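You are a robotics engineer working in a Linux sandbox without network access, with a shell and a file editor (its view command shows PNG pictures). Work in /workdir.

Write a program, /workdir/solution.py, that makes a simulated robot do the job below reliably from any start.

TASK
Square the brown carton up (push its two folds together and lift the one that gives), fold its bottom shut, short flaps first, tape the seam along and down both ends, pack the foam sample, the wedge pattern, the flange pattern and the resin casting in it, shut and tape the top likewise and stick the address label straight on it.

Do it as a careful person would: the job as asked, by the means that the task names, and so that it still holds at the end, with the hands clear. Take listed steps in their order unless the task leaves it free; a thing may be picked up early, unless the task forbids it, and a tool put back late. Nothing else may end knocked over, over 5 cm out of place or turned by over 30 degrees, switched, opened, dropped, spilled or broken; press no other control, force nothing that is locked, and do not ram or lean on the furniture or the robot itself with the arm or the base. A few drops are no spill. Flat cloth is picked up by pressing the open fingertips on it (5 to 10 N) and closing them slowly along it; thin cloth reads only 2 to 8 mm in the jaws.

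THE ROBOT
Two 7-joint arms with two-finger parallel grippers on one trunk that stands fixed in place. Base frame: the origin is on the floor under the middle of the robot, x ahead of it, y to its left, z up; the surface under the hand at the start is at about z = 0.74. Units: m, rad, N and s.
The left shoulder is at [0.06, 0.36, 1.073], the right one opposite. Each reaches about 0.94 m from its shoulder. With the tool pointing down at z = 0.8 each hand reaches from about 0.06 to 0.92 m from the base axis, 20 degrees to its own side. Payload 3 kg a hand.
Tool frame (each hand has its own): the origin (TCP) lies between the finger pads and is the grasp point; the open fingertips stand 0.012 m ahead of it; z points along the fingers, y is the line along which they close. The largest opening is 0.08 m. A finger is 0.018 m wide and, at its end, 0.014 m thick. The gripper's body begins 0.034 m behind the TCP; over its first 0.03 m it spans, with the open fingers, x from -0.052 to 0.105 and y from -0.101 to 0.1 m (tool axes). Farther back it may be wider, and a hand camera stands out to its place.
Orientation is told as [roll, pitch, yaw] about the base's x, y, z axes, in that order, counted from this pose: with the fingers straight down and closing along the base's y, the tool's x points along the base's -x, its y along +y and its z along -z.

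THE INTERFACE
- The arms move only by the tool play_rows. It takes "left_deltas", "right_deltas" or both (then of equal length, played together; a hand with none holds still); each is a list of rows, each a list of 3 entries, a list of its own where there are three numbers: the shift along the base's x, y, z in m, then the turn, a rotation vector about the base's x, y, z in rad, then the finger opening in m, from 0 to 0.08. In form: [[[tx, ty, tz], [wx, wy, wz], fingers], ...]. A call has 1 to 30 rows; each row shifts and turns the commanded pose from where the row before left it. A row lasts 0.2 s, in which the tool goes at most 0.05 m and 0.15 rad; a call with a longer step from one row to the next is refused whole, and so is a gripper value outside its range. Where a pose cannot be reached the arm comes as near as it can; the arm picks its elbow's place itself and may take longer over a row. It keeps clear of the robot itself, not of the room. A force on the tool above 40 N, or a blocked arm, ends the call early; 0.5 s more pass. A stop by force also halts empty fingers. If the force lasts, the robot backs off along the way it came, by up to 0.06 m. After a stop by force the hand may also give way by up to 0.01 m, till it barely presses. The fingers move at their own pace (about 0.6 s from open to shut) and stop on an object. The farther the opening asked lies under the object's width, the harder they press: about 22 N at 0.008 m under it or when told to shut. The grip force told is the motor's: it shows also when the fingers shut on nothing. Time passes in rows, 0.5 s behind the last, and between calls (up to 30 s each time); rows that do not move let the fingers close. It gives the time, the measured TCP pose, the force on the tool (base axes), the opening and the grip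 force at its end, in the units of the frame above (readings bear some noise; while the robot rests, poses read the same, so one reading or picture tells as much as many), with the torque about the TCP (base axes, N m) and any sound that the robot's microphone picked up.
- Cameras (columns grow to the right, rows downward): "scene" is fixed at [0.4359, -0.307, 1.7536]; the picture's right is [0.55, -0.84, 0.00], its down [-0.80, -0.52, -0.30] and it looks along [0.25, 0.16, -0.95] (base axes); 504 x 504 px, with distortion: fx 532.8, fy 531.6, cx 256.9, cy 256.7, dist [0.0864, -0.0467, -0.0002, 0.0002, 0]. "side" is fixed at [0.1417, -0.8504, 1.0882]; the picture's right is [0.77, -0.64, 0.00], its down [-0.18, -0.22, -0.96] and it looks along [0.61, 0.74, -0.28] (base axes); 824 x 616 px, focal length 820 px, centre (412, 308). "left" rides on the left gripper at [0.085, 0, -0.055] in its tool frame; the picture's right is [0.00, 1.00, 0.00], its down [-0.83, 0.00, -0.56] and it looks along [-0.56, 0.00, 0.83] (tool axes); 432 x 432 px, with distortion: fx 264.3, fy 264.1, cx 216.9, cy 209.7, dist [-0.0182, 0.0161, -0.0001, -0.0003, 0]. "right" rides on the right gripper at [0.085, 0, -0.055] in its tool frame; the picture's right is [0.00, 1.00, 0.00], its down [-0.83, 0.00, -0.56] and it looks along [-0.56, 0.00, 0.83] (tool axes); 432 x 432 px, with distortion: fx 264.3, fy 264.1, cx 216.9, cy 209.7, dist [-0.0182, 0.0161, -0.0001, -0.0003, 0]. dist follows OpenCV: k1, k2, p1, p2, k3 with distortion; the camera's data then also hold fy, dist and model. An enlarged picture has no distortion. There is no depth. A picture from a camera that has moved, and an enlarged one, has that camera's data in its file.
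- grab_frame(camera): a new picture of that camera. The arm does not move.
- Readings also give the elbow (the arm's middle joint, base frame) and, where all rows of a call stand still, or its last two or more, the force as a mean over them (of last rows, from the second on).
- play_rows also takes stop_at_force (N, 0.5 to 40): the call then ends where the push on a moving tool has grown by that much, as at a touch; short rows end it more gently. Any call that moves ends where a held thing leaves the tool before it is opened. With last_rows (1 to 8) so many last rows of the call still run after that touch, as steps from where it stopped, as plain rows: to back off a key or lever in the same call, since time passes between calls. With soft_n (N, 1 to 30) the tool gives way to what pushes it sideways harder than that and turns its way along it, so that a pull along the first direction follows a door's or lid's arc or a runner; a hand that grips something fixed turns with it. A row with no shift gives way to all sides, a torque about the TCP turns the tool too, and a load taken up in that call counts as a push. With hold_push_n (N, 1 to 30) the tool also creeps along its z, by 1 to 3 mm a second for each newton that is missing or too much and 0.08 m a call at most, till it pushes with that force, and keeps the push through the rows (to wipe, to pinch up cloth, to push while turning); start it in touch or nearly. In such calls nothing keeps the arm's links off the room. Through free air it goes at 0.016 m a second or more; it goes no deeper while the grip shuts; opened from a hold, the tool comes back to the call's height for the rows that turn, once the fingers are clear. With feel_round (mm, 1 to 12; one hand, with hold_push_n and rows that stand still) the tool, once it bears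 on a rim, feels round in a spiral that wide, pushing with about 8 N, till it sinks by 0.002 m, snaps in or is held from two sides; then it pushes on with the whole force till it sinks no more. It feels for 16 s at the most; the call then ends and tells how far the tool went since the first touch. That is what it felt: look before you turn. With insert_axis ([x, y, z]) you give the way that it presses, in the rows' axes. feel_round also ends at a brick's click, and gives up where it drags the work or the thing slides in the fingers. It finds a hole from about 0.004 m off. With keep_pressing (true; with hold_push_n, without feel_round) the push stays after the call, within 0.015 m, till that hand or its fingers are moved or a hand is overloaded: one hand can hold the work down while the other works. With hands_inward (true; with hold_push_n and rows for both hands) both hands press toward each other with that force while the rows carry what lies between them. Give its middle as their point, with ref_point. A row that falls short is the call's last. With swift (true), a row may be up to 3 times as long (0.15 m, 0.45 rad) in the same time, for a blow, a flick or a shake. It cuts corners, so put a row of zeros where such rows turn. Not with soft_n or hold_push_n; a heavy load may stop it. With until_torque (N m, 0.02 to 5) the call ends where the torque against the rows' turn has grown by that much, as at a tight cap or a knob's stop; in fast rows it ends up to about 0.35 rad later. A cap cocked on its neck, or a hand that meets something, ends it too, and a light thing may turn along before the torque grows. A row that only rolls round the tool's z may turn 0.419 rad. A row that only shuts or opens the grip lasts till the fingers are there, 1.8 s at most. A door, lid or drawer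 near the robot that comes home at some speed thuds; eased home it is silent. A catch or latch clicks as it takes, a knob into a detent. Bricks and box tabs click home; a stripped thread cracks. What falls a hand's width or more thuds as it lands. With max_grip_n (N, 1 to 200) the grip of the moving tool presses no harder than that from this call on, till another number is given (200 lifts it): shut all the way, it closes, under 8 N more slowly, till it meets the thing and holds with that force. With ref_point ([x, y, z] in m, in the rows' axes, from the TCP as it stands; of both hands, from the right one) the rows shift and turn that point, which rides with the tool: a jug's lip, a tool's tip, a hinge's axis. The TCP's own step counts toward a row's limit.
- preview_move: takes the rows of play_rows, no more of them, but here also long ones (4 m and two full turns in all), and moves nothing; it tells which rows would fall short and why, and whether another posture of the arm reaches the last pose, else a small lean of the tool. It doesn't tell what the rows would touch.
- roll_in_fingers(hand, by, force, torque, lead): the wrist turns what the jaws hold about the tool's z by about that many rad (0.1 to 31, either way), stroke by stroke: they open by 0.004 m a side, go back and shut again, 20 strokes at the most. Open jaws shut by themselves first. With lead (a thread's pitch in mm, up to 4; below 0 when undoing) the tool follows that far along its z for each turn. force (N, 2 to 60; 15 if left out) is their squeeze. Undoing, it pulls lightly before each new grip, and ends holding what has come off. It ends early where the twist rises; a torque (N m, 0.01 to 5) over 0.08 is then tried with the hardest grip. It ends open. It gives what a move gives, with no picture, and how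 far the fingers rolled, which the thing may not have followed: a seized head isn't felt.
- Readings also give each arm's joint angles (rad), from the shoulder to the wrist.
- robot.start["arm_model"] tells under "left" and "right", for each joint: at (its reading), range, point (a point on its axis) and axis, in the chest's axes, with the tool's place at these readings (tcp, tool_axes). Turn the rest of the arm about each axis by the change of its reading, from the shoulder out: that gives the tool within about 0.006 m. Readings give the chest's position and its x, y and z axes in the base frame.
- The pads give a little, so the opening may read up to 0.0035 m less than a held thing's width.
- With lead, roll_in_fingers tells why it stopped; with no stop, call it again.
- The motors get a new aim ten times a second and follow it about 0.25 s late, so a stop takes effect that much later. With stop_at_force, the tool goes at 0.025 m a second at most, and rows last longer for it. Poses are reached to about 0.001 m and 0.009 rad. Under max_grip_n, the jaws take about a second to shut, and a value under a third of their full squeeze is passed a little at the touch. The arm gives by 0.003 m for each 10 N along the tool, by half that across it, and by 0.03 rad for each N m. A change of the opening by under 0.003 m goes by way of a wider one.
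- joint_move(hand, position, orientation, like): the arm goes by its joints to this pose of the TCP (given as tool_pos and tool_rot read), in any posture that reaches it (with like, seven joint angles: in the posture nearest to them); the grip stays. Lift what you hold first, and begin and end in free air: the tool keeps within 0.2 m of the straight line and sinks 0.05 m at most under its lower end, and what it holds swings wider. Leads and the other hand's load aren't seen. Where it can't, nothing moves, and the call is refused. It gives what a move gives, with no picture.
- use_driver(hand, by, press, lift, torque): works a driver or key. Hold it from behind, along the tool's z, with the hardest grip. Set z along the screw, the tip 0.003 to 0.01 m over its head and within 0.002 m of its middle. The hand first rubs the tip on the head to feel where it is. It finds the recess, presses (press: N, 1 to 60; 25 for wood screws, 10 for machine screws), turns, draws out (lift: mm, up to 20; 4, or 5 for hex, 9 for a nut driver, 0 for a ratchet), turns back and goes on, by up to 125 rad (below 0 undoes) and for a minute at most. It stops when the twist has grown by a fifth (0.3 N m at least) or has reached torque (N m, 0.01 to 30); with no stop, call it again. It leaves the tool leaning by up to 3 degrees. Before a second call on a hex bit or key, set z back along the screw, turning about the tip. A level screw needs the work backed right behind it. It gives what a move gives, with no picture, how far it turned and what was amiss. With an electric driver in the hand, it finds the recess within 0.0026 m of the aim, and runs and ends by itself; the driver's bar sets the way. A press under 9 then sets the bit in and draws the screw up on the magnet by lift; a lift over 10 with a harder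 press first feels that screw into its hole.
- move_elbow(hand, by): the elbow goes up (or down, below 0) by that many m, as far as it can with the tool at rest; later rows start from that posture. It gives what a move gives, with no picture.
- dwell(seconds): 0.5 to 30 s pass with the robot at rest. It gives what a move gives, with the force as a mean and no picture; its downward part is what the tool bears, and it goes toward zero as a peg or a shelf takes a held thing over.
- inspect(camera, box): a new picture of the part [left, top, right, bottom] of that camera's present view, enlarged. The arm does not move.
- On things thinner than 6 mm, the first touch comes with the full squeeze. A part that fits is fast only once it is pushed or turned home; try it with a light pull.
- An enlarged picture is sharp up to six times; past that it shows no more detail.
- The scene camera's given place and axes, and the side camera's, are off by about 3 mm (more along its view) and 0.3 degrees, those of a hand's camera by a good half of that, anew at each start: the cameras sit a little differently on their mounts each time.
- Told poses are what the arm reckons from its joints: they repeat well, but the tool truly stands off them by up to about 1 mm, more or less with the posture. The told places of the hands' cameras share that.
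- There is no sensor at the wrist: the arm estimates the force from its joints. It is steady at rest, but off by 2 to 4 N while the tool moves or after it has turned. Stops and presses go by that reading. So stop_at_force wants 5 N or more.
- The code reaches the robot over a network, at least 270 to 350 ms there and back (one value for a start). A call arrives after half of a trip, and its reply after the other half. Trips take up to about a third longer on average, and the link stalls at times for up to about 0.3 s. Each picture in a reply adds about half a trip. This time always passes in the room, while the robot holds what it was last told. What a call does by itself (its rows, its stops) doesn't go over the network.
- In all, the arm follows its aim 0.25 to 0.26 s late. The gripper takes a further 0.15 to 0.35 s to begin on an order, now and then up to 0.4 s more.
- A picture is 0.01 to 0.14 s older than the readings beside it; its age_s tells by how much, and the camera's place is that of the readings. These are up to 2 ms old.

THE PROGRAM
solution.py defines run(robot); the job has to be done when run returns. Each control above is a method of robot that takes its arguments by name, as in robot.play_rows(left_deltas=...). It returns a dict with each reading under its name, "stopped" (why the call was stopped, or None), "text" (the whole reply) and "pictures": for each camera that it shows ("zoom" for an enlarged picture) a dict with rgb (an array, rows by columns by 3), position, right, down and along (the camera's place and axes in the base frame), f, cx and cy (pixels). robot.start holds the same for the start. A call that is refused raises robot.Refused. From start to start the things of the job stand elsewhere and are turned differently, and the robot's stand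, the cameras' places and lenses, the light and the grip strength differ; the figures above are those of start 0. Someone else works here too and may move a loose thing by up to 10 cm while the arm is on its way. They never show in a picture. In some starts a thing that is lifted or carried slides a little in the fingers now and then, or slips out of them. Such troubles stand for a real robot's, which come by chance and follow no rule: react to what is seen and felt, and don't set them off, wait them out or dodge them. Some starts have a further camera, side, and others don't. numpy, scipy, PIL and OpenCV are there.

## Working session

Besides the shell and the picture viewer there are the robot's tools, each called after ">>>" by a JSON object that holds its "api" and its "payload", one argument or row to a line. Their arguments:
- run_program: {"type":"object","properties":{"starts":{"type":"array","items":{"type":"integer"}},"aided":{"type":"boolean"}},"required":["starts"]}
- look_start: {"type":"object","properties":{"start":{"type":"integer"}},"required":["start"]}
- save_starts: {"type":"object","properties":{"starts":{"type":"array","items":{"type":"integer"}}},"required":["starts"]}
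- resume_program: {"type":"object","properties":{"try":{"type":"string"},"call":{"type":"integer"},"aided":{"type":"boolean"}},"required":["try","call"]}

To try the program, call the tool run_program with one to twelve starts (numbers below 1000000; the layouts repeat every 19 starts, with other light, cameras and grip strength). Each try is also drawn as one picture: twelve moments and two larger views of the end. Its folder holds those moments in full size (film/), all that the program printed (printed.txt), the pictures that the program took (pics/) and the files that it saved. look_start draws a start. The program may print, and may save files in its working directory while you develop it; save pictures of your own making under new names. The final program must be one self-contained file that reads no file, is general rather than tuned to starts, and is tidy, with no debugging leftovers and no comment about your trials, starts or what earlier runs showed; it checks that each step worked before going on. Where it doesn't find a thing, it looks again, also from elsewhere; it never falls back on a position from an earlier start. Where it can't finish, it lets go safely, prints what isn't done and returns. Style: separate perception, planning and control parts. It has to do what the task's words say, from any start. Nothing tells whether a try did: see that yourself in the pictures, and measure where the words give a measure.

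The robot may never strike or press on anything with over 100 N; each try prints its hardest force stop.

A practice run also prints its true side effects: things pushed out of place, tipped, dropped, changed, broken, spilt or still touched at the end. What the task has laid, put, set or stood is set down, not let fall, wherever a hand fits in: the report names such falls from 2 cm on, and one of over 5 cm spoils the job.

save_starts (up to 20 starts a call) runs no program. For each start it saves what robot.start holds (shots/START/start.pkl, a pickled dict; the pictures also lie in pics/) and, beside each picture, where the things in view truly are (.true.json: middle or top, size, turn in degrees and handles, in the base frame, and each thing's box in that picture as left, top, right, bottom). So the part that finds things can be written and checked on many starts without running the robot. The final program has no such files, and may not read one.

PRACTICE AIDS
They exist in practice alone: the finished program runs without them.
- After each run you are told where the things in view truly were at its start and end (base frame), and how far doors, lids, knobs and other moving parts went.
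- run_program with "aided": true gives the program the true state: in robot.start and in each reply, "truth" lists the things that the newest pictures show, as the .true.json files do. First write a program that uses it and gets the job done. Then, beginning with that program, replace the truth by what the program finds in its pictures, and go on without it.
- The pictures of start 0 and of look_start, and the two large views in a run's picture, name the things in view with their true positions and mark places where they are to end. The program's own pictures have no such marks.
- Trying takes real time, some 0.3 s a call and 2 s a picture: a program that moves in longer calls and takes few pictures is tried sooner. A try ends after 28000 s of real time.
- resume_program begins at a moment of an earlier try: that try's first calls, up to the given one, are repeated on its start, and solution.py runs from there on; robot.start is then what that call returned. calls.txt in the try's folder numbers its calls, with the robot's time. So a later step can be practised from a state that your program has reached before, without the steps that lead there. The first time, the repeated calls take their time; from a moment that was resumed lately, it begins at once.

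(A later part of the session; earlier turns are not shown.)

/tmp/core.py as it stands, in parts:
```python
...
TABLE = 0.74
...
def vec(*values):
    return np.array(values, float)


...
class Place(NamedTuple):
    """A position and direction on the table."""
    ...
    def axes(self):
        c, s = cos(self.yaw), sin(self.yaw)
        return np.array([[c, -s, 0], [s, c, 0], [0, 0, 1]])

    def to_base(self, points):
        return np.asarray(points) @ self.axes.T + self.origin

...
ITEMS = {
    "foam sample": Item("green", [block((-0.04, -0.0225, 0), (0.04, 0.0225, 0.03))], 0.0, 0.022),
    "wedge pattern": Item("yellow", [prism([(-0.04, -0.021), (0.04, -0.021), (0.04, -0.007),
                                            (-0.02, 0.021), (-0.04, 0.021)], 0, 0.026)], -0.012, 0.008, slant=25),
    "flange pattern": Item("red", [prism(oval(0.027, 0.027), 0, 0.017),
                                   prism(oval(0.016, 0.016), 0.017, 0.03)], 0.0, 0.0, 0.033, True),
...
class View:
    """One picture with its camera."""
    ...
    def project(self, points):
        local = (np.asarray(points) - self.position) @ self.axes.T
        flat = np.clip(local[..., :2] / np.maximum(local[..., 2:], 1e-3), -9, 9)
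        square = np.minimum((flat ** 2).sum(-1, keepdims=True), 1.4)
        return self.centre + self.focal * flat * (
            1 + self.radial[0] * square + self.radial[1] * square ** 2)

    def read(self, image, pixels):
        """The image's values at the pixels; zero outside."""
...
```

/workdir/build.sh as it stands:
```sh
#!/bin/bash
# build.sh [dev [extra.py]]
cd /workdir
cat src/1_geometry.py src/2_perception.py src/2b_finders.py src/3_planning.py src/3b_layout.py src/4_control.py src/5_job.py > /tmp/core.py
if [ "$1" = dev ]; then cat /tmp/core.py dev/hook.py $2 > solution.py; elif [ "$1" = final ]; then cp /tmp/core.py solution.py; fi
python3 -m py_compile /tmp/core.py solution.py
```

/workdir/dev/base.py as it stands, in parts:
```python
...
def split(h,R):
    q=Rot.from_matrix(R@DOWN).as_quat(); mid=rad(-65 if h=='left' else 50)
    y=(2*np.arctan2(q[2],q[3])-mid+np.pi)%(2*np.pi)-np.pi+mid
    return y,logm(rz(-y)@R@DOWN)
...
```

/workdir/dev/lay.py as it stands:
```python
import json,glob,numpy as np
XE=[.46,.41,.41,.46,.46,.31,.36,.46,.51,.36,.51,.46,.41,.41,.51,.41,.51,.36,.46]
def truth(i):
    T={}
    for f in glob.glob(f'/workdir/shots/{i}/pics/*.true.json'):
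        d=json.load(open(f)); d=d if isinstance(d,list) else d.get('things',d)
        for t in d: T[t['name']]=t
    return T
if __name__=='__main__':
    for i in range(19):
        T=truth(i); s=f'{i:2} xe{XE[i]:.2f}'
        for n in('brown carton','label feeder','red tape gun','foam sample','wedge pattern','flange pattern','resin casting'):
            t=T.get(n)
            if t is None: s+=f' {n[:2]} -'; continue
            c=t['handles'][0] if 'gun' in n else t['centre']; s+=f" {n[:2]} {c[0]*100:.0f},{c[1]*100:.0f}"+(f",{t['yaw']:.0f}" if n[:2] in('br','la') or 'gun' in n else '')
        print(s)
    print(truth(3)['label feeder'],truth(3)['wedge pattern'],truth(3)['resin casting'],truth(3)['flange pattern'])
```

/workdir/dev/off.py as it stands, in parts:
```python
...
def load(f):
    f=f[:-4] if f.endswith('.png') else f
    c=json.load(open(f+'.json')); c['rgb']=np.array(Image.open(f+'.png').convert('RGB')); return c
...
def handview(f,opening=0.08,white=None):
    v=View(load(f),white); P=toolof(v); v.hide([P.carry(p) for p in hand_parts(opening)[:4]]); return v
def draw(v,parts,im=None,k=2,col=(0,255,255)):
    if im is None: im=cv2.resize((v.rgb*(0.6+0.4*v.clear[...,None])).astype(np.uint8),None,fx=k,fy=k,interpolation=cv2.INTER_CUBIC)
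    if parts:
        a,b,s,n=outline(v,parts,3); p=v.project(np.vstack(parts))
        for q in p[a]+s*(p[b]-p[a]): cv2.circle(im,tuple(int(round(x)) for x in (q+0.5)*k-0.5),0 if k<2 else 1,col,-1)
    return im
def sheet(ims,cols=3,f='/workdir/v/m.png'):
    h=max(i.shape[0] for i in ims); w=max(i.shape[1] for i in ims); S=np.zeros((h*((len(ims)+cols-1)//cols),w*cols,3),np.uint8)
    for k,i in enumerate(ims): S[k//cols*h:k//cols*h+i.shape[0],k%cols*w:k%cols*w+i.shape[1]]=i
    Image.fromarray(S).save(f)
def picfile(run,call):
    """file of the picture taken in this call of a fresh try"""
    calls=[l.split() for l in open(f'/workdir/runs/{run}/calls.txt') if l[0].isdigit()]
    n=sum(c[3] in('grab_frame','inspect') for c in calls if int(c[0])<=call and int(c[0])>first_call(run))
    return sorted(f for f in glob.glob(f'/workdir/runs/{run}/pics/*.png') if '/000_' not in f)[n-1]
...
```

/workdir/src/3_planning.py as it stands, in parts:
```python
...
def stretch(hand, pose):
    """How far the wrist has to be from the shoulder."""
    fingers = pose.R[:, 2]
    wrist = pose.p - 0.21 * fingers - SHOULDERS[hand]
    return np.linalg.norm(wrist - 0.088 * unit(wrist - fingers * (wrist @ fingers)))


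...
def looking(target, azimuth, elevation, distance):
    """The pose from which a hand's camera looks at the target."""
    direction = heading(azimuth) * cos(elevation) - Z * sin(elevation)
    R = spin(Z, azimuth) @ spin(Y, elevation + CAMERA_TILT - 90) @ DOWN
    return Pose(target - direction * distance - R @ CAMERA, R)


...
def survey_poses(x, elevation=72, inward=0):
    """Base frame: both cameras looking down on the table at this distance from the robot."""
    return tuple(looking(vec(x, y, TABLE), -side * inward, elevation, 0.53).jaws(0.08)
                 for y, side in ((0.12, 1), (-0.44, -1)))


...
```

```bash
cd /workdir; cat dev/off.py | head -70; grep -n "grab_frame" runs/061_start87/calls.txt | head -12; grep -n "def looking" -A14 src/3_planning.py; grep -n "def stretch" -A8 src/*.py; grep -n "def survey_poses" -A10 src/*.py
```

```text
import sys,glob,json,time,pickle; sys.path.insert(0,'/workdir/dev')
exec(open('/tmp/core.py').read())
from lay import XE,truth
from PIL import Image
np.set_printoptions(precision=3,suppress=True,linewidth=170)
def load(f):
    f=f[:-4] if f.endswith('.png') else f
    c=json.load(open(f+'.json')); c['rgb']=np.array(Image.open(f+'.png').convert('RGB')); return c
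def toolof(v):
    A=np.array([[0,1,0],[-0.829,0,-0.559],[-0.559,0,0.829]]); R=v.axes.T@A; return Pose(v.position-R@vec(0.085,0,-0.055),R)
def handview(f,opening=0.08,white=None):
    v=View(load(f),white); P=toolof(v); v.hide([P.carry(p) for p in hand_parts(opening)[:4]]); return v
def draw(v,parts,im=None,k=2,col=(0,255,255)):
    if im is None: im=cv2.resize((v.rgb*(0.6+0.4*v.clear[...,None])).astype(np.uint8),None,fx=k,fy=k,interpolation=cv2.INTER_CUBIC)
    if parts:
        a,b,s,n=outline(v,parts,3); p=v.project(np.vstack(parts))
        for q in p[a]+s*(p[b]-p[a]): cv2.circle(im,tuple(int(round(x)) for x in (q+0.5)*k-0.5),0 if k<2 else 1,col,-1)
    return im
def sheet(ims,cols=3,f='/workdir/v/m.png'):
    h=max(i.shape[0] for i in ims); w=max(i.shape[1] for i in ims); S=np.zeros((h*((len(ims)+cols-1)//cols),w*cols,3),np.uint8)
    for k,i in enumerate(ims): S[k//cols*h:k//cols*h+i.shape[0],k%cols*w:k%cols*w+i.shape[1]]=i
    Image.fromarray(S).save(f)
def picfile(run,call):
    """file of the picture taken in this call of a fresh try"""
    calls=[l.split() for l in open(f'/workdir/runs/{run}/calls.txt') if l[0].isdigit()]
    n=sum(c[3] in('grab_frame','inspect') for c in calls if int(c[0])<=call and int(c[0])>first_call(run))
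    return sorted(f for f in glob.glob(f'/workdir/runs/{run}/pics/*.png') if '/000_' not in f)[n-1]
def first_call(run):
    return int(open(f'/workdir/runs/{run}/log.txt').readline()[1:].split()[0])
def sees(run,pat='SEE '):
    for l in open(f'/workdir/runs/{run}/log.txt'):
        if re.search(pat,l) and ' SEE ' in l and 'FAIL' not in l:
            w=l.split(); c=int(w[0][1:]); x,y,a=map(float,w[4].split(',')); yield c,Place(x/1000,y/1000,a),[handview(picfile(run,c-1)),handview(picfile(run,c))],l
2:2 2.6 s grab_frame
3:3 3.1 s grab_frame
5:5 5.7 s grab_frame
6:6 6.1 s grab_frame
8:8 20.6 s grab_frame
15:15 45.4 s grab_frame
22:22 64.2 s grab_frame
25:25 71.1 s grab_frame
27:27 79.5 s grab_frame
31:31 87.5 s grab_frame
40:40 99.2 s grab_frame
41:41 99.8 s grab_frame
86:def looking(target, azimuth, elevation, distance):
87-    """The pose from which a hand's camera looks at the target."""
88-    direction = heading(azimuth) * cos(elevation) - Z * sin(elevation)
89-    R = spin(Z, azimuth) @ spin(Y, elevation + CAMERA_TILT - 90) @ DOWN
90-    return Pose(target - direction * distance - R @ CAMERA, R)
91-
92-
93-LEFT_ASIDE = looking(vec(0.55, 0.4, TABLE), 0, 72, 0.5)
94-
95-
96-def survey_poses(x, elevation=72, inward=0):
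97-    """Base frame: both cameras looking down on the table at this distance from the robot."""
98-    return tuple(looking(vec(x, y, TABLE), -side * inward, elevation, 0.53).jaws(0.08)
99-                 for y, side in ((0.12, 1), (-0.44, -1)))
100-
src/3_planning.py:30:def stretch(hand, pose):
src/3_planning.py-31-    """How far the wrist has to be from the shoulder."""
src/3_planning.py-32-    fingers = pose.R[:, 2]
src/3_planning.py-33-    wrist = pose.p - 0.21 * fingers - SHOULDERS[hand]
src/3_planning.py-34-    return np.linalg.norm(wrist - 0.088 * unit(wrist - fingers * (wrist @ fingers)))
src/3_planning.py-35-
src/3_planning.py-36-
src/3_planning.py-37-def twist(hand, pose):
src/3_planning.py-38-    """The tool's yaw, counted so that it never wraps within the wrist's range, and that range's middle."""
src/3_planning.py:96:def survey_poses(x, elevation=72, inward=0):
src/3_planning.py-97-    """Base frame: both cameras looking down on the table at this distance from the robot."""
src/3_planning.py-98-    return tuple(looking(vec(x, y, TABLE), -side * inward, elevation, 0.53).jaws(0.08)
src/3_planning.py-99-                 for y, side in ((0.12, 1), (-0.44, -1)))
src/3_planning.py-100-
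src/3_planning.py-101-
src/3_planning.py-102-def carton_view_poses(place, height):
src/3_planning.py-103-    """Base frame: each camera sees its own end of the carton and the near wall."""
src/3_planning.py-104-    target = place.to_base(Z * height)
src/3_planning.py-105-    yaw = np.clip(place.yaw, -115, -85)
src/3_planning.py-106-    return tuple(looking(target, yaw + turn, 50, 0.44).jaws(0.08) for turn in (38, 142))
```

```bash
cd /workdir; ./build.sh; cat > /tmp/a.py <<'E'
exec(open('/workdir/dev/off.py').read())
run='061_start87'
ims=[]
for c,op in ((22,0.069),(27,0.069),(25,0.08)):
    v=handview(picfile(run,c),op)
    pl=Place(0.744,-0.048,-178)
    ims.append(draw(v,[pl.to_base(p) for p in ITEMS['foam sample'].parts] if 'foam sample' in ITEMS else [pl.to_base(p) for p in list(ITEMS.values())[0].parts],k=1.5))
sheet(ims)
print(list(ITEMS))
for x in (0.6,0.64,0.66,0.68,0.7,0.72):
    print(x,[round(stretch('left',looking(vec(x,y,TABLE),-10,75,0.42)),3) for y in (0,0.1,0.25)])
for x in (0.56,0.76):
  for d in ((72,0),(58,22),(64,-12)):
    p=survey_poses(x,*d); print(x,d,round(stretch('left',p[0]),3),round(stretch('right',p[1]),3))
E
python3 /tmp/a.py
```

```text
['foam sample', 'wedge pattern', 'flange pattern', 'resin casting']
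0.6 [np.float64(0.624), np.float64(0.58), np.float64(0.537)]
0.64 [np.float64(0.657), np.float64(0.614), np.float64(0.573)]
0.66 [np.float64(0.673), np.float64(0.631), np.float64(0.591)]
0.68 [np.float64(0.689), np.float64(0.649), np.float64(0.61)]
0.7 [np.float64(0.706), np.float64(0.666), np.float64(0.628)]
0.72 [np.float64(0.723), np.float64(0.684), np.float64(0.647)]
0.56 (72, 0) 0.538 0.499
0.56 (58, 22) 0.388 0.382
0.56 (64, -12) 0.475 0.417
0.76 (72, 0) 0.695 0.663
0.76 (58, 22) 0.536 0.531
0.76 (64, -12) 0.622 0.574
```

View /workdir/v/m.png

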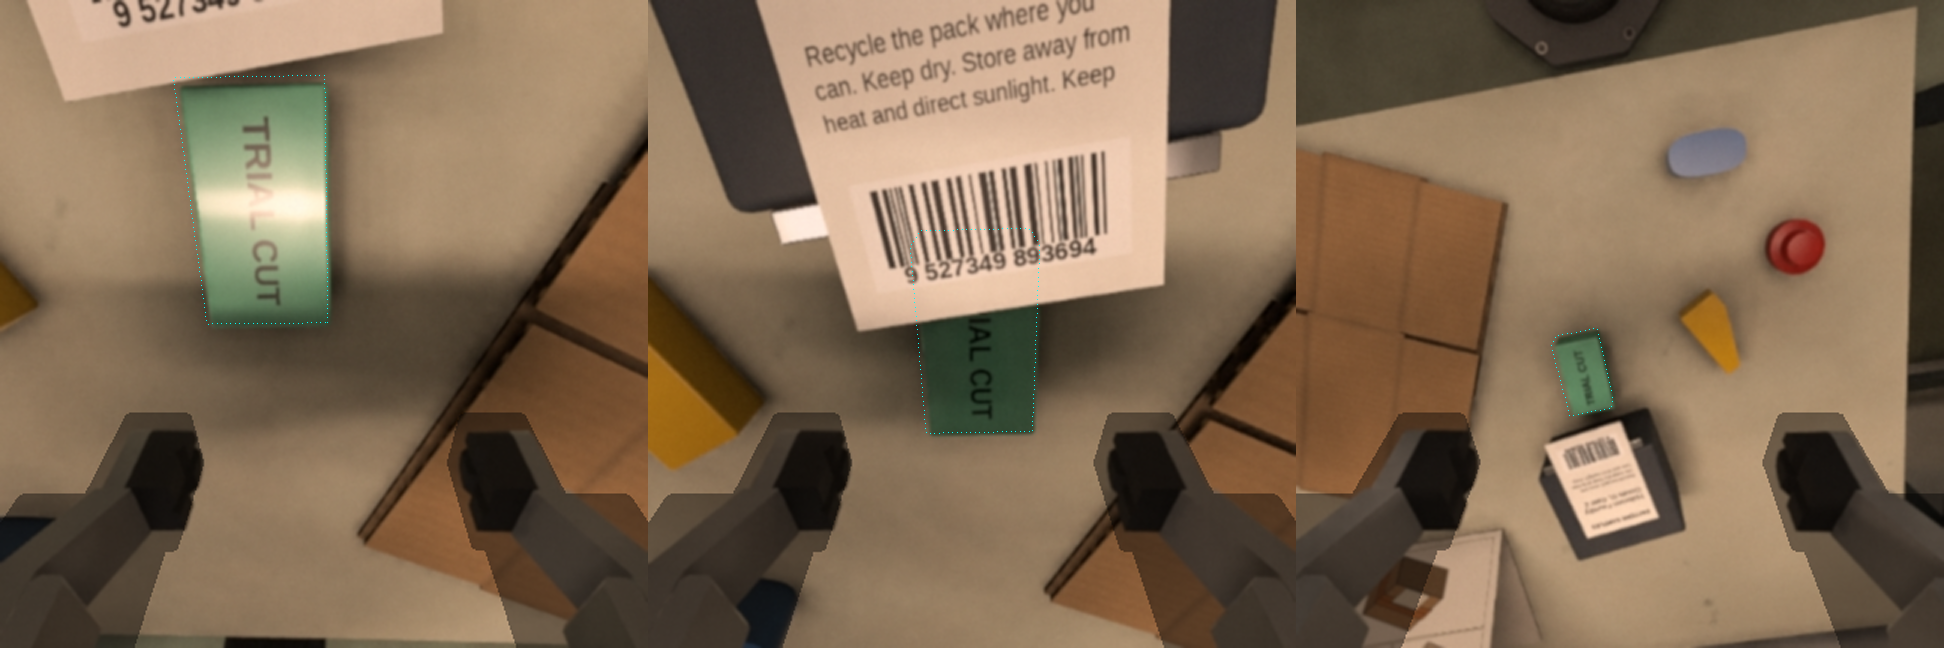

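```bash
cd /workdir; grep -n "MOVED\|TROUBLE\|STEP\|FIND_LABEL" runs/061_start81/log.txt | cut -c1-230 | head -70
```

```text
1:[0 0] STEP 0 find the things
8:[6 6] FIND_LABEL 676,38,2.6 d0.6,0.4,-0.4 cpu1.0
15:[6 6] STEP 1 make room for the carton
42:[28 79] STEP 2 square the carton up
57:[48 123] STEP 3 stand the carton bottom up
70:[63 169] STEP 4 fold the bottom shut
84:[79 214] STEP 5 tape the bottom
120:[115 319] STEP 6 turn the carton upright
138:[132 371] MOVED turn_upright/see_carton/look/picture 404,-275,-97.0 -> 485,-285,-97.0
142:[133 371] STEP 7 open the top wide
150:[143 404] MOVED flare 580,-120,-107.0 -> 588,-123,-108.0
155:[147 413] STEP 8 pack the foam sample
171:[163 452] STEP 9 pack the wedge pattern
189:[182 493] STEP 10 pack the flange pattern
205:[198 529] STEP 11 pack the resin casting
218:[211 559] STEP 12 fold the top shut
233:[228 613] STEP 13 tape the top
256:[252 680] MOVED tape/lay_tape 588,-123,-108.0 -> 589,-134,-102.0
270:[264 714] STEP 14 stick the label on
281:[276 735] FIND_LABEL None - cpu0.1
284:[282 743] FIND_LABEL None - cpu0.8
287:[288 752] FIND_LABEL None - cpu0.9
290:[294 760] FIND_LABEL None - cpu0.9
294:[298 768] FIND_LABEL None - cpu0.1
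297:[304 776] FIND_LABEL None - cpu0.9
300:[310 785] FIND_LABEL None - cpu0.9
303:[316 793] FIND_LABEL None - cpu1.0
307:[320 801] FIND_LABEL None - cpu0.1
310:[326 809] FIND_LABEL None - cpu0.8
313:[332 818] FIND_LABEL None - cpu0.8
316:[338 826] FIND_LABEL None - cpu0.9
320:[342 834] FIND_LABEL None - cpu0.1
323:[348 842] FIND_LABEL None - cpu0.8
326:[354 851] FIND_LABEL None - cpu0.8
329:[360 858] FIND_LABEL None - cpu0.8
333:[364 865] FIND_LABEL None - cpu0.1
336:[370 874] FIND_LABEL None - cpu0.9
339:[376 882] FIND_LABEL None - cpu0.9
342:[382 890] FIND_LABEL None - cpu0.8
346:[386 898] FIND_LABEL None - cpu0.1
349:[392 906] FIND_LABEL None - cpu0.9
352:[398 914] FIND_LABEL None - cpu0.9
355:[404 922] FIND_LABEL None - cpu1.1
356:[404 922] TROUBLE can't see the label on its feeder
363:[413 934] FIND_LABEL None - cpu0.1
366:[419 942] FIND_LABEL None - cpu1.1
369:[425 951] FIND_LABEL None - cpu1.1
372:[431 959] FIND_LABEL None - cpu1.1
376:[435 967] FIND_LABEL None - cpu0.1
379:[441 976] FIND_LABEL None - cpu1.0
382:[447 985] FIND_LABEL None - cpu1.0
385:[453 993] FIND_LABEL None - cpu1.0
389:[457 1000] FIND_LABEL None - cpu0.1
392:[463 1008] FIND_LABEL None - cpu1.0
395:[469 1017] FIND_LABEL None - cpu1.2
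399:[476 1029] FIND_LABEL None - cpu1.3
403:[480 1036] FIND_LABEL None - cpu0.1
406:[486 1044] FIND_LABEL None - cpu1.2
409:[492 1054] FIND_LABEL None - cpu1.2
412:[498 1062] FIND_LABEL None - cpu0.9
416:[502 1070] FIND_LABEL None - cpu0.1
419:[508 1080] FIND_LABEL None - cpu1.1
422:[514 1088] FIND_LABEL None - cpu0.9
425:[520 1097] FIND_LABEL None - cpu0.9
429:[524 1105] FIND_LABEL None - cpu0.1
432:[530 1113] FIND_LABEL None - cpu0.9
435:[536 1121] FIND_LABEL None - cpu0.9
438:[542 1129] FIND_LABEL None - cpu1.0
439:[542 1129] TROUBLE can't see the label on its feeder
446:[551 1141] FIND_LABEL None - cpu0.1
```

```bash
cd /workdir; grep -n "TROUBLE" -B6 -A3 runs/061_start93/log.txt | cut -c1-330 | head -60; cat dev/hook.py | head -120
```

```text
199-[190 527] STEP 11 pack the resin casting
200-[191 530]   pack/travel 2  r408,-391,1178 F1,1,-2 w80 q-1.0,-0.9,0.5,2.4,0.6,1.5,-1.6 g0
201-[192 534]   pack/pick 15  l594,259,838 F-2,0,2 w60 q-0.2,0.4,0.4,2.3,-0.6,0.5,-1.7 g0
202-[193 534] FIND_ITEM resin 593,260,-135.1 d-0.7,-0.2,-0.1 0.93 cpu0.0
203-[194 538]   pack/pick 11  l594,261,773 F-2,1,1 w35 q-0.1,0.6,0.3,2.2,-0.7,0.4,-1.6 g32
204-[195 541]   pack/pick 8  l592,261,914 F-2,0,-1 w0 q-0.3,0.2,0.5,2.3,-0.4,0.6,-1.8 g23 STOP stopped in row 8 (left hand): the held thing left the tool; the commanded pose is now the measured one
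205:[195 541] TROUBLE stopped in row 8 (left hand): the held thing left the tool; the commanded pose is now the measured one
206-[198 543]   let_go/back_off 4  l593,261,942 F-1,1,-2 w0 q-0.3,0.2,0.5,2.3,-0.3,0.7,-1.9 g23
207-[199 547]   let_go/back_off 12  l593,261,1069 F-2,0,-1 w0 q-0.3,-0.1,0.5,2.2,-0.1,1.0,-2.1 g24
208-[200 548]   pack/travel 2  r409,-390,1178 F-2,-1,-4 w80 q-1.0,-0.9,0.5,2.4,0.6,1.5,-1.6 g0
--
259-[253 697]   tape/lay_tape/lift_left_hand 16  l717,215,1091 F0,0,-2 w0 q-0.1,0.4,0.4,1.5,-0.2,1.3,-3.1 g25
260-[254 704]   tape/lay_tape 28  r511,-332,1079 F2,2,-11 w22 q-0.5,-0.6,0.8,2.8,-2.5,0.7,0.1 g32  snap
261-[255 709]   tape/return_gun 22  r610,-500,960 F-1,2,-8 w22 q-0.9,0.2,0.6,2.1,-0.2,0.8,-1.6 g32
262-[256 713]   tape/return_gun 14  r590,-665,868 F0,1,-7 w22 q-0.7,0.5,0.2,2.0,-0.2,0.7,-0.4 g32
263-[257 713] HANDLE_SEEN -0.6 3,0 true slip -0.4 handle at 59,1,-1 cpu0.0
264-[258 715]   tape/return_gun 6  r591,-664,835 F-1,2,-3 w22 q-0.7,0.5,0.2,2.0,-0.2,0.6,-0.4 g0  thud STOP stopped in row 4 (right hand): the force on the tool passed its limit at 40 N (the readings are from after the stop); the commanded pose is now the measured one
265:[258 715] TROUBLE stopped in row 4 (right hand): the force on the tool passed its limit at 40 N (the readings are from after the stop); the commanded pose is now the measured one
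266-[261 718]   let_go/back_off 4  l717,216,1122 F1,2,-1 w0 q-0.1,0.4,0.4,1.4,-0.2,1.3,-3.1 g25
267-[262 720]   let_go/back_off 4  r591,-664,865 F0,1,-1 w22 q-0.7,0.5,0.2,2.0,-0.1,0.7,-0.4 g0
268-[263 723]   let_go/back_off 12  l678,224,1181 F0,-0,-1 w0 q-0.1,0.2,0.4,1.5,-0.1,1.4,-3.1 g25


# ---------------- development hook ----------------
import sys, os, json, pickle, time, traceback
np.set_printoptions(precision=3, suppress=True, linewidth=200)
_LOG = open("log.txt", "a", buffering=1)
_D = {"calls": 0, "truth": {}, "time": 0.0, "pic": 0}
STOP_AT = 99
SUBST = True


def log(*a):
    print("[%d %.0f]" % (_D["calls"], _D["time"]), *a, file=_LOG)


def where():
    f = sys._getframe(); n = []
    while f:
        if f.f_code.co_name not in ("run", "attempt", "<lambda>", "play", "move", "try_play", "call", "_play", "where", "_see", "send", "wrapped", "_attempt") and isinstance(f.f_locals.get("self"), (Job, Arms)):
            n.append(f.f_code.co_name)
        f = f.f_back
    return "/".join(n[::-1])


def mm(v):
    return ",".join("%.0f" % (1000 * x) for x in v)


def pl(p):
    return "None" if p is None else "%.0f,%.0f,%.1f" % (p[0] * 1000, p[1] * 1000, p[2])


class Spy:
    def __init__(self, robot):
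        self.r = robot; self.Refused = robot.Refused; self.start = robot.start; self.take(robot.start)

    def take(self, reply):
        _D["time"] = reply.get("time", _D["time"])
        for t in reply.get("truth") or []:
            _D["truth"][t["name"]] = dict(t, seen=_D["calls"])

    def __getattr__(self, name):
        def call(**kw):
            try:
                reply = getattr(self.r, name)(**kw)
            except self.Refused as e:
                log("REFUSED", name, str(e)[:200]); raise
            _D["calls"] += 1
            self.take(reply)
            tc = true_carton()
            if tc and _D.get("tc") and (tc[0].distance(_D["tc"]) > 0.006 or abs(wrap(tc[0].yaw - _D["tc"].yaw, 180)) > 2.5) and not re.search("carry|square_up|see_flaps$|bring_shut_carton$", where()):
                log("MOVED", where(), pl(_D["tc"]), "->", pl(tc[0]))
                _D["tc"] = None
            if tc and (not _D.get("tc") or re.search("carry|square_up|see_flaps$|bring_shut_carton$", where())):
                _D["tc"] = tc[0]
            if name == "preview_move":
                log("PREVIEW", reply["text"][:300].replace("\n", " | "))
            if name == "move_elbow":
                log("ELBOW", np.round(reply["left_elbow"], 2))
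            if name == "grab_frame":
                _D["pic"] += 1
            if name == "joint_move":
                log("JM", where(), kw["hand"], mm(kw["position"]), np.round(reply[kw["hand"] + "_joint angles"], 1), reply["stopped"])
            if name == "play_rows":
                s = ""
                for h in HANDS:
                    if h + "_deltas" in kw:
                        s += " %s%s F%s w%.0f q%s g%.0f" % (h[0], mm(reply[h + "_tool_pos"]), ",".join("%.0f" % x for x in reply[h + "_ft_force"]), 1000 * reply[h + "_gripper_width"], ",".join("%.1f" % x for x in reply[h + "_joint angles"]), reply[h + "_grip_force"])
                        n = len(kw[h + "_deltas"])
                heard = re.findall(r"heard:(.*)", reply["text"])
                short = re.findall(r"[^\n]*short by[^\n]*", reply["text"])
                if short:
                    open("short.txt", "a").write(reply["text"] + "\n")
                    short = [re.sub(r"hand out of reach.*?\(", "", short[0])]
                log(" ", where(), n, s, *heard, *(["STOP", reply["stopped"]] if reply["stopped"] else []), *(["SHORT", short[0][:200]] if short else []))
            return reply
        return call


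def true_carton():
    T = _D["truth"]
    if "brown carton" not in T or "brown carton inside" not in T:
        return None
    walls = sorted([t for n, t in T.items() if n.endswith(" wall")], key=lambda t: -t["seen"])
    if not walls:
        return None
    F = vec(*T["brown carton"]["centre"]); up = -unit(walls[0]["axis"]); a = heading(T["brown carton"]["yaw"])
    a = unit(a - up * (a @ up)); w = np.cross(a, up)
    th = walls[0]["now"] if "back" not in walls[0]["name"] else 180 - walls[0]["now"]
    if th < 78 and w[2] > 0.9:
        return Place(F[0], F[1], T["brown carton"]["yaw"]), 0.0, th, None
    if w @ (vec(*T["brown carton inside"]["top"]) - F) < 0:
        a, w = -a, -w
    c = F + w * (0.00175 + 0.08 * sin(th)) + a * 0.08 * cos(th)
    place = Place(c[0], c[1], wrap(bearing(a) + 90, 180) - 90)
    flaps = [np.nan] * 4
    for n, t in T.items():
        if n.endswith("flap") and t["pivot"][2] > c[2] + 0.03 and abs(up[2]) > 0.9 and t["seen"] > _D["calls"] - 3:
            q = place.to_local(t["pivot"])
            flaps[int(q[0] > 0) if abs(q[0]) > 0.06 else 2 + int(q[1] > 0)] = t["now"]
    return place, c[2] - TABLE, th, vec(*flaps)


def true_place(name):
    t = _D["truth"].get(name)
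    if t is None or t["seen"] < _D["calls"] - 6:
        return None
    if "gun" in name:
        return Place(*t["handles"][0][:2], t["yaw"])
    return Place(*t["centre"][:2], t["yaw"] + 90 * ("label" in name))


def diff(a, b, period=360):
    return "-" if a is None or b is None else "d%.1f,%.1f,%.1f" % (1000 * (a.x - b.x), 1000 * (a.y - b.y), wrap(a.yaw - b.yaw, period))


_see_carton = Job.see_carton


def _see(self, height, *stages):
```

```bash
cd /workdir; sed -n 245,285p runs/061_start93/log.txt | cut -c1-260; sed -n 120,220p dev/hook.py
```

```text
[239 645]   tape/take_gun 7  r590,-663,869 F1,1,-6 w22 q-0.9,0.5,0.4,2.0,-0.3,0.7,-0.3 g32
[240 652]   tape/lay_tape 30  r510,-396,1000 F2,-1,-11 w22 q-0.8,-0.4,1.0,2.8,-2.0,0.8,-0.1 g32
[241 654]   tape/lay_tape 4  r497,-384,1005 F2,-1,-10 w22 q-0.8,-0.4,1.0,2.9,-2.6,1.0,0.3 g32
[242 654] HANDLE_SEEN 0.4 2,1 true slip -0.1 handle at 60,-0,-1 cpu0.0
[243 654] GUN_SEEN [-0.881 -0.001 -0.001  0.001] cpu0.0
[244 660]   tape/lay_tape 22  l596,-53,855 F-0,-2,12 w34 q0.0,0.7,0.6,1.8,0.3,0.6,-1.7 g0
[245 666]   tape/lay_tape 22  r500,-370,952 F1,-5,-10 w22 q-0.8,-0.1,1.0,2.9,-2.6,1.3,0.5 g32  rip
[246 672]   tape/lay_tape 30  l662,126,1013 F2,1,-2 w0 q-0.2,0.5,0.6,1.6,0.1,1.3,-2.1 g25 r561,-166,1028 F3,1,5 w22 q-1.0,-0.4,1.6,2.5,-2.0,0.9,-0.6 g32  rip, rip, rip
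[247 675]   tape/lay_tape 8  l716,214,1092 F3,-0,0 w0 q-0.3,0.5,0.7,1.5,-0.3,1.3,-3.0 g25 r561,-166,1028 F2,0,5 w22 q-1.0,-0.4,1.6,2.5,-2.0,0.9,-0.6 g32
[248 682]   tape/lay_tape 29  r654,145,909 F1,-0,-11 w22 q-1.7,-1.1,2.4,1.4,-1.3,0.9,-2.1 g33  rip, rip, rip
[249 684] ELBOW [0.26 0.35 1.33]
[250 684] PREVIEW every row is in reach
[251 689]   tape/lay_tape 20  l626,-134,852 F-2,3,12 w0 q0.5,0.9,0.4,1.3,-0.4,1.0,-2.5 g25
[252 693]   tape/lay_tape 15  r653,139,874 F2,1,-9 w22 q-1.7,-1.2,2.4,1.4,-1.3,0.9,-2.0 g32  rip, rip
[253 697]   tape/lay_tape/lift_left_hand 16  l717,215,1091 F0,0,-2 w0 q-0.1,0.4,0.4,1.5,-0.2,1.3,-3.1 g25
[254 704]   tape/lay_tape 28  r511,-332,1079 F2,2,-11 w22 q-0.5,-0.6,0.8,2.8,-2.5,0.7,0.1 g32  snap
[255 709]   tape/return_gun 22  r610,-500,960 F-1,2,-8 w22 q-0.9,0.2,0.6,2.1,-0.2,0.8,-1.6 g32
[256 713]   tape/return_gun 14  r590,-665,868 F0,1,-7 w22 q-0.7,0.5,0.2,2.0,-0.2,0.7,-0.4 g32
[257 713] HANDLE_SEEN -0.6 3,0 true slip -0.4 handle at 59,1,-1 cpu0.0
[258 715]   tape/return_gun 6  r591,-664,835 F-1,2,-3 w22 q-0.7,0.5,0.2,2.0,-0.2,0.6,-0.4 g0  thud STOP stopped in row 4 (right hand): the force on the tool passed its limit at 40 N (the readings are from after the stop); the commanded pose is now the measured
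[258 715] TROUBLE stopped in row 4 (right hand): the force on the tool passed its limit at 40 N (the readings are from after the stop); the commanded pose is now the measured one
[261 718]   let_go/back_off 4  l717,216,1122 F1,2,-1 w0 q-0.1,0.4,0.4,1.4,-0.2,1.3,-3.1 g25
[262 720]   let_go/back_off 4  r591,-664,865 F0,1,-1 w22 q-0.7,0.5,0.2,2.0,-0.1,0.7,-0.4 g0
[263 723]   let_go/back_off 12  l678,224,1181 F0,-0,-1 w0 q-0.1,0.2,0.4,1.5,-0.1,1.4,-3.1 g25
[264 726]   let_go/back_off 12  r591,-664,1070 F-0,0,-2 w22 q-0.7,0.2,0.2,1.8,-0.0,1.1,-0.4 g0
[265 730]   tape/taped/see_shut_carton/see_carton/travel 17  l501,43,1100 F-0,-2,-1 w80 q0.1,-0.1,0.5,2.1,0.1,1.0,-0.7 g0 r413,-248,1101 F-1,2,-4 w79 q-0.3,-0.7,0.5,2.6,0.4,1.1,-0.7 g0
[267 730] SEE tape/taped/see_shut_carton 569,-139,-105.5 stage 0 [] score 0.87 d1.2,-0.5,0.5 h50 a89 [90. 90. 90. 90.] cpu0.1
[267 730] TAPE_COVER [1.   0.04 0.04] cpu0.0
[267 730] STEP 14 stick the label on
[268 733]   stick_label/see_shut_carton/see_carton/travel 2  l496,39,1100 F1,-2,-1 w80 q0.1,-0.1,0.5,2.1,0.1,1.0,-0.6 g0 r414,-254,1101 F-1,1,-4 w79 q-0.3,-0.7,0.5,2.6,0.4,1.1,-0.7 g0
[270 733] SEE stick_label/see_shut_carton 569,-139,-105.5 stage 0 [] score 0.87 d0.9,-0.6,0.5 h50 a89 [90. 90. 90. 90.] cpu0.1
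[270 733] PLAN_LABELLING 530,-225,-100.0 cpu0.1
[271 741]   stick_label/bring_shut_carton 30  l547,-136,855 F4,1,1 w35 q0.2,0.7,0.6,1.8,0.4,0.4,-1.5 g0 r514,-312,855 F-2,2,6 w35 q-0.2,0.2,0.1,2.5,1.1,0.6,-2.3 g0
[272 745]   stick_label/bring_shut_carton 15  l545,-137,983 F-1,-2,-4 w79 q0.2,0.5,0.6,1.8,0.4,0.6,-1.3 g0 r515,-314,983 F-2,-1,-6 w79 q-0.2,-0.1,0.1,2.5,0.8,0.9,-2.0 g0
[273 748]   stick_label/bring_shut_carton/see_shut_carton/see_carton/travel 8  l439,-54,1101 F0,-2,-2 w79 q0.3,-0.0,0.5,2.1,0.1,1.0,-0.3 g0 r386,-355,1100 F-0,-0,-4 w79 q-0.4,-0.9,0.4,2.7,0.4,1.2,-1.0 g0
[275 748] SEE stick_label/bring_shut_carton/see_shut_carton 531,-223,-99.7 stage 0 [] score 0.90 d0.9,0.3,0.3 h50 a89 [90. 90. 90. 90.] cpu0.1
[276 752]   stick_label/take_label/face_label 8  l614,-11,1060 F-1,-2,-1 w30 q0.4,0.2,0.4,2.0,-1.4,0.9,0.4 g0
[277 752] PREVIEW every row is in reach
[278 754]   stick_label/take_label/face_label 2  l614,-11,980 F0,-2,-2 w30 q0.4,0.4,0.4,2.0,-1.5,0.9,0.6 g0
[279 754] FIND_LABEL 722,23,16.4 d-1.2,0.7,0.4 cpu0.1
[280 760]   stick_label/take_label 18  l672,9,828 F-3,0,16 w3 q0.4,0.8,0.2,1.8,-1.8,0.9,0.8 g32
def _see(self, height, *stages):
    t0 = time.process_time()
    try:
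        r = _see_carton(self, height, *stages)
    except Trouble:
        tc = true_carton(); log("SEE FAIL", tc and (pl(tc[0]), tc[1:])); raise
    tc = true_carton()
    log("SEE", where(), pl(self.carton), "stage", r[0], np.round(r[1]), "score %.2f" % _D.get("score", 0), *((diff(self.carton, tc[0]), "h%.0f a%.0f" % (1000 * tc[1], tc[2]), tc[3] if tc[3] is None else np.round(tc[3])) if tc else ()), "cpu%.1f" % (time.process_time() - t0))
    return r


Job.see_carton = _see


def watch(name, show):
    fn = globals()[name]

    def wrapped(*a, **k):
        t0 = time.process_time()
        r = fn(*a, **k)
        try:
            out = show(r, *a, **k)
            if isinstance(out, list):
                log("SUBST", name); r = out[1]; out = out[0]
            if out is not None:
                log(name.upper(), out, "cpu%.1f" % (time.process_time() - t0))
        except Exception:
            log("hook error", name, traceback.format_exc()[-300:])
        return r
    globals()[name] = wrapped


def s_place(true_name):
    def show(r, *a, **k):
        t = true_place(true_name); text = pl(r) + " " + diff(r, t)
        if SUBST and t and (r is None or r.distance(t) > 0.02 or abs(wrap(r.yaw - t.yaw)) > 10):
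            return [text + " true " + pl(t), t]
        return text
    return show


def s_gun(r, *a, **k):
    return "%s %s %s" % (pl(r and r.place), diff(r and r.place, true_place("red tape gun")), r and "side %d %.2f" % (r.state, r.score))


def s_item(r, views, item, near=None, area=None):
    name = [n for n in ITEMS if ITEMS[n].colour == item.colour][0]; t = true_place(name)
    return "%s %s %s %s" % (name.split()[0], pl(r and r.place), diff(r and r.place, t, 360 if "wedge" in name else 180), r and round(r.score, 2))


def s_flat(r, *a, **k):
    t = true_carton()
    return "%s %s %s" % (pl(r and r.place), diff(r and r.place, t and t[0]), r and round(r.score, 2))


def s_locate(r, views, colour, *a, **k):
    if colour == "card" and r:
        _D["score"] = r.score if _D.get("score_at") != _D["calls"] else max(r.score, _D["score"]); _D["score_at"] = _D["calls"]


def s_handle(r, view, tool, *a, **k):
    t = _D["truth"].get("red tape gun"); s = "None" if r is None else "%.1f %s" % (r[0], mm(r[1:]))
    if t and t["seen"] >= _D["calls"] - 1:
        d = tool.R.T @ (vec(*t["centre"]) - vec(*t["handles"][0]))
        s += " true slip %.1f handle at %s" % (-np.degrees(np.arctan2(d[2], -d[0])), mm(tool.R.T @ (vec(*t["handles"][0]) - tool.p)))
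    return s


def s_label(r, view, tool):
    t = _D["truth"].get("address label")
    if r is None:
        return "None"
    return "middle %s yaw %.1f" % (mm(tool.carry(r.p)), bearing(tool.R @ r.R[:, 0])) + (" true %s %s" % (mm(t["centre"]), t["yaw"] + 90) if t else "")


def plain(x):
    if isinstance(x, tuple) and hasattr(x, "_fields"):
        return {"@": type(x).__name__, "v": [plain(v) for v in x]}
    if isinstance(x, dict):
        return {k: plain(v) for k, v in x.items()}
    if isinstance(x, (list, tuple)):
        return type(x)(plain(v) for v in x)
    return x


def rich(x):
    if isinstance(x, dict) and "@" in x:
        r = globals()[x["@"]](*[rich(v) for v in x["v"]])
        if x["@"] == "Item":
            return next((i for i in ITEMS.values() if i.colour == r.colour and np.allclose(i.hi, r.hi)), r)
        return r
    if isinstance(x, dict):
        return {k: rich(v) for k, v in x.items()}
    if isinstance(x, (list, tuple)):
        return type(x)(rich(v) for v in x)
    return x


def things_line():
    tc = true_carton(); out = []
    for n in ITEMS:
```

```bash
cd /workdir; cat > /tmp/a.py <<'E'
exec(open('/workdir/dev/off.py').read())
run='061_start81'
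calls=[l.split() for l in open(f'/workdir/runs/{run}/calls.txt') if l[0].isdigit()]
files=sorted(f for f in glob.glob(f'/workdir/runs/{run}/pics/*.png') if '/000_' not in f)
g=[int(c[0]) for c in calls if c[3] in('grab_frame','inspect')]
ims=[];ids=[]
for c,f in zip(g,files):
    if c>290: break
    d=load(f); 
    if 'left' not in f and 'right' not in f: continue
    v=View(d)
    p=v.project(np.array([[0.675,0.038,0.815]]))[0]
    if 30<p[0]<400 and 30<p[1]<400 and (vec(0.675,0.038,0.815)-v.position)@v.axes[2]>0:
        x,y=int(p[0]),int(p[1]); im=np.pad(d['rgb'],((100,100),(100,100),(0,0)))[y:y+200,x:x+200].copy()
        cv2.putText(im,str(c),(3,15),0,0.5,(0,255,255)); ims.append(im)
print(len(ims))
sheet(ims,9)
E
python3 /tmp/a.py
```

```text
56
```

View /workdir/v/m.png

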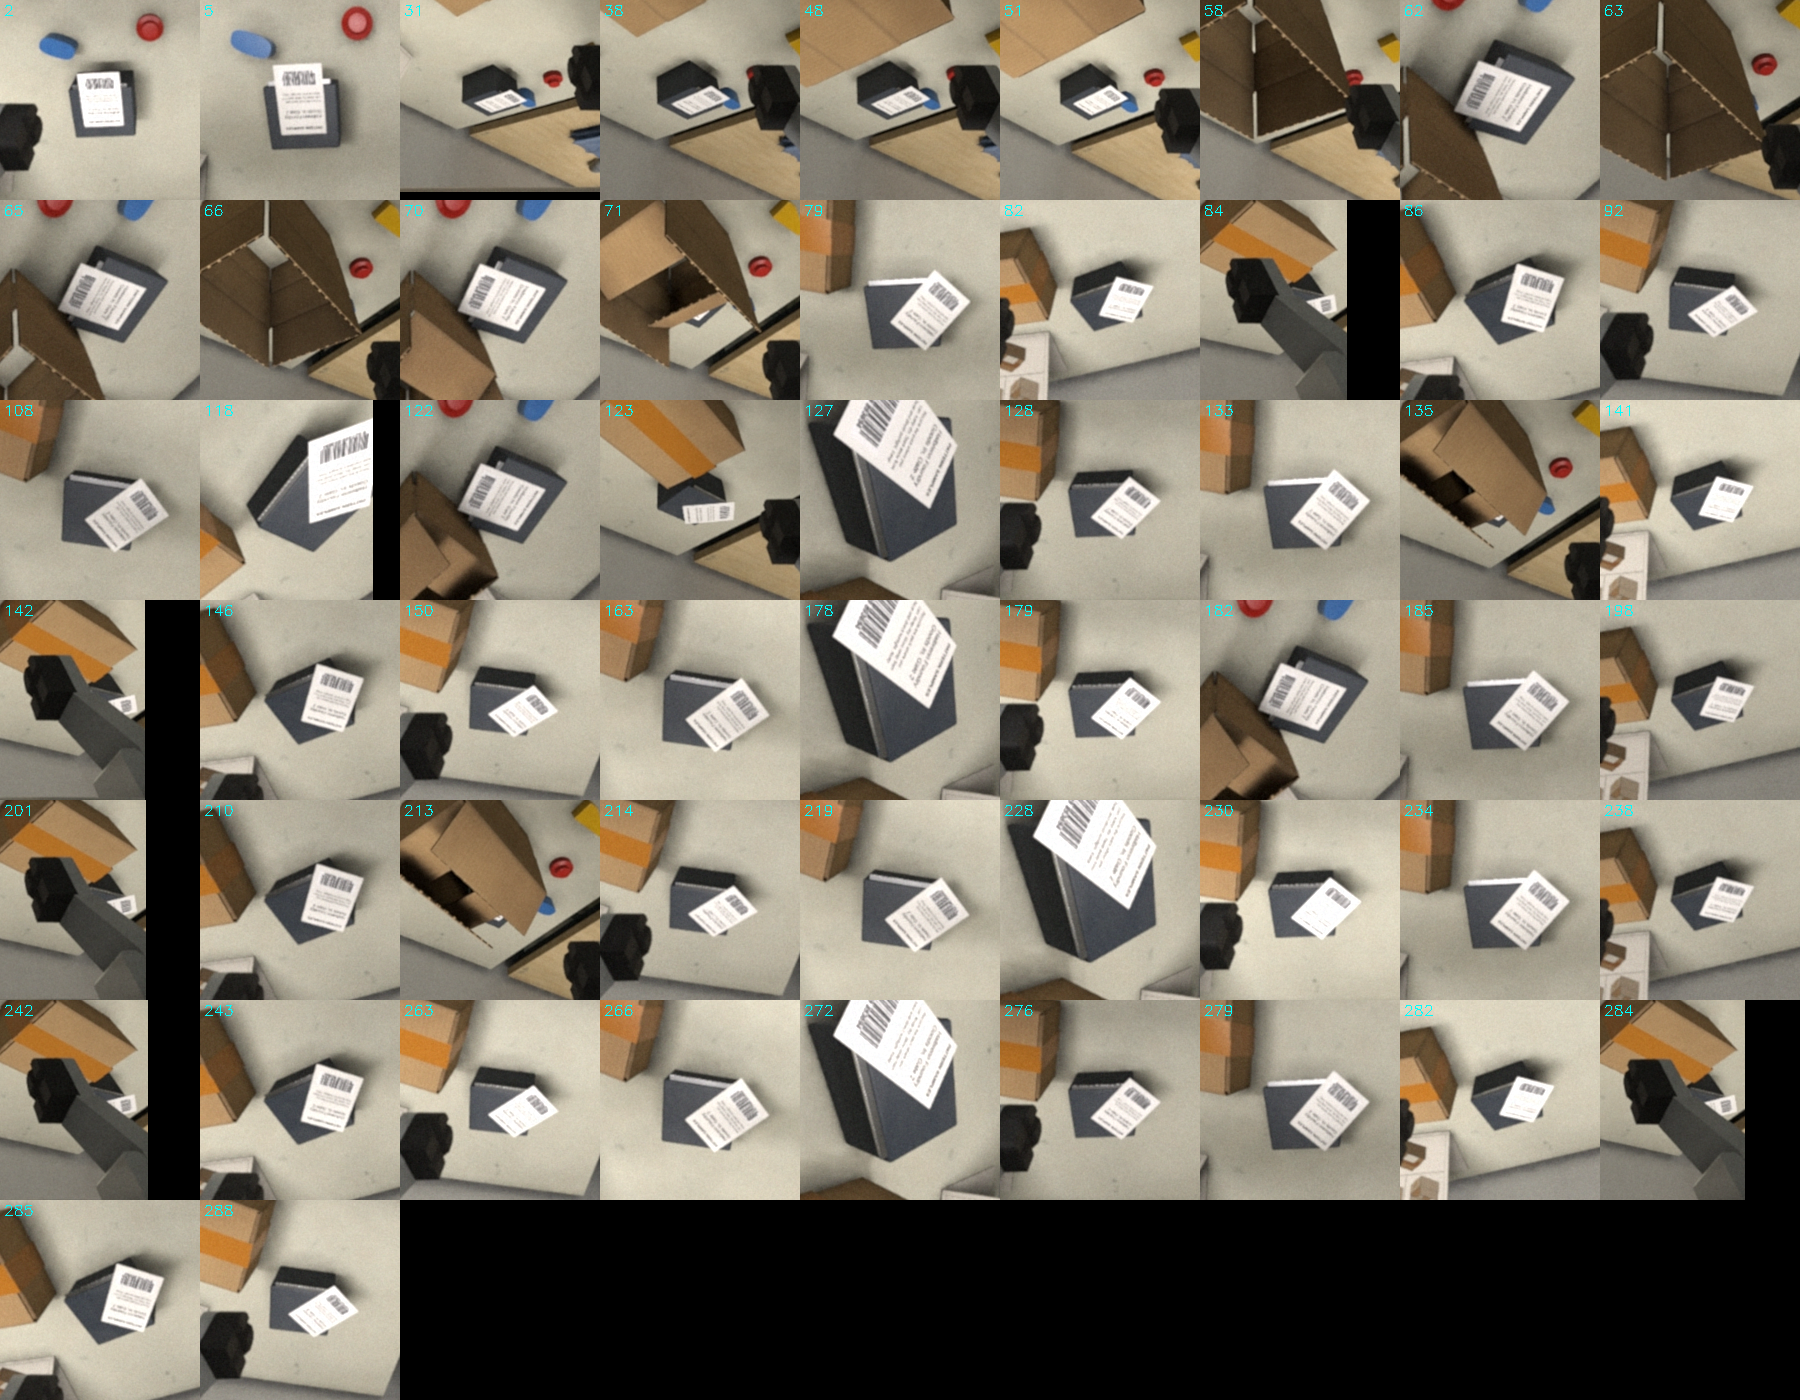

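```bash
cd /workdir; sed -i 's|return sorted(f for f in glob.glob(f./workdir/runs/{run}/pics/\*.png.) if ./000_. not in f)\[n-1\]|return picfiles(run)[n-1]|' dev/off.py; cat >> dev/off.py <<'E'
def picfiles(run):
    return sorted((f for f in glob.glob(f'/workdir/runs/{run}/pics/*.png') if '/000_' not in f),key=lambda f:int(f.split('/')[-1].split('_')[0]))
E
sed -i 's|^files=.*|files=picfiles(run)|; s|if c>290: break|if c>277: break|' /tmp/a.py; python3 /tmp/a.py
```

```text
56
```

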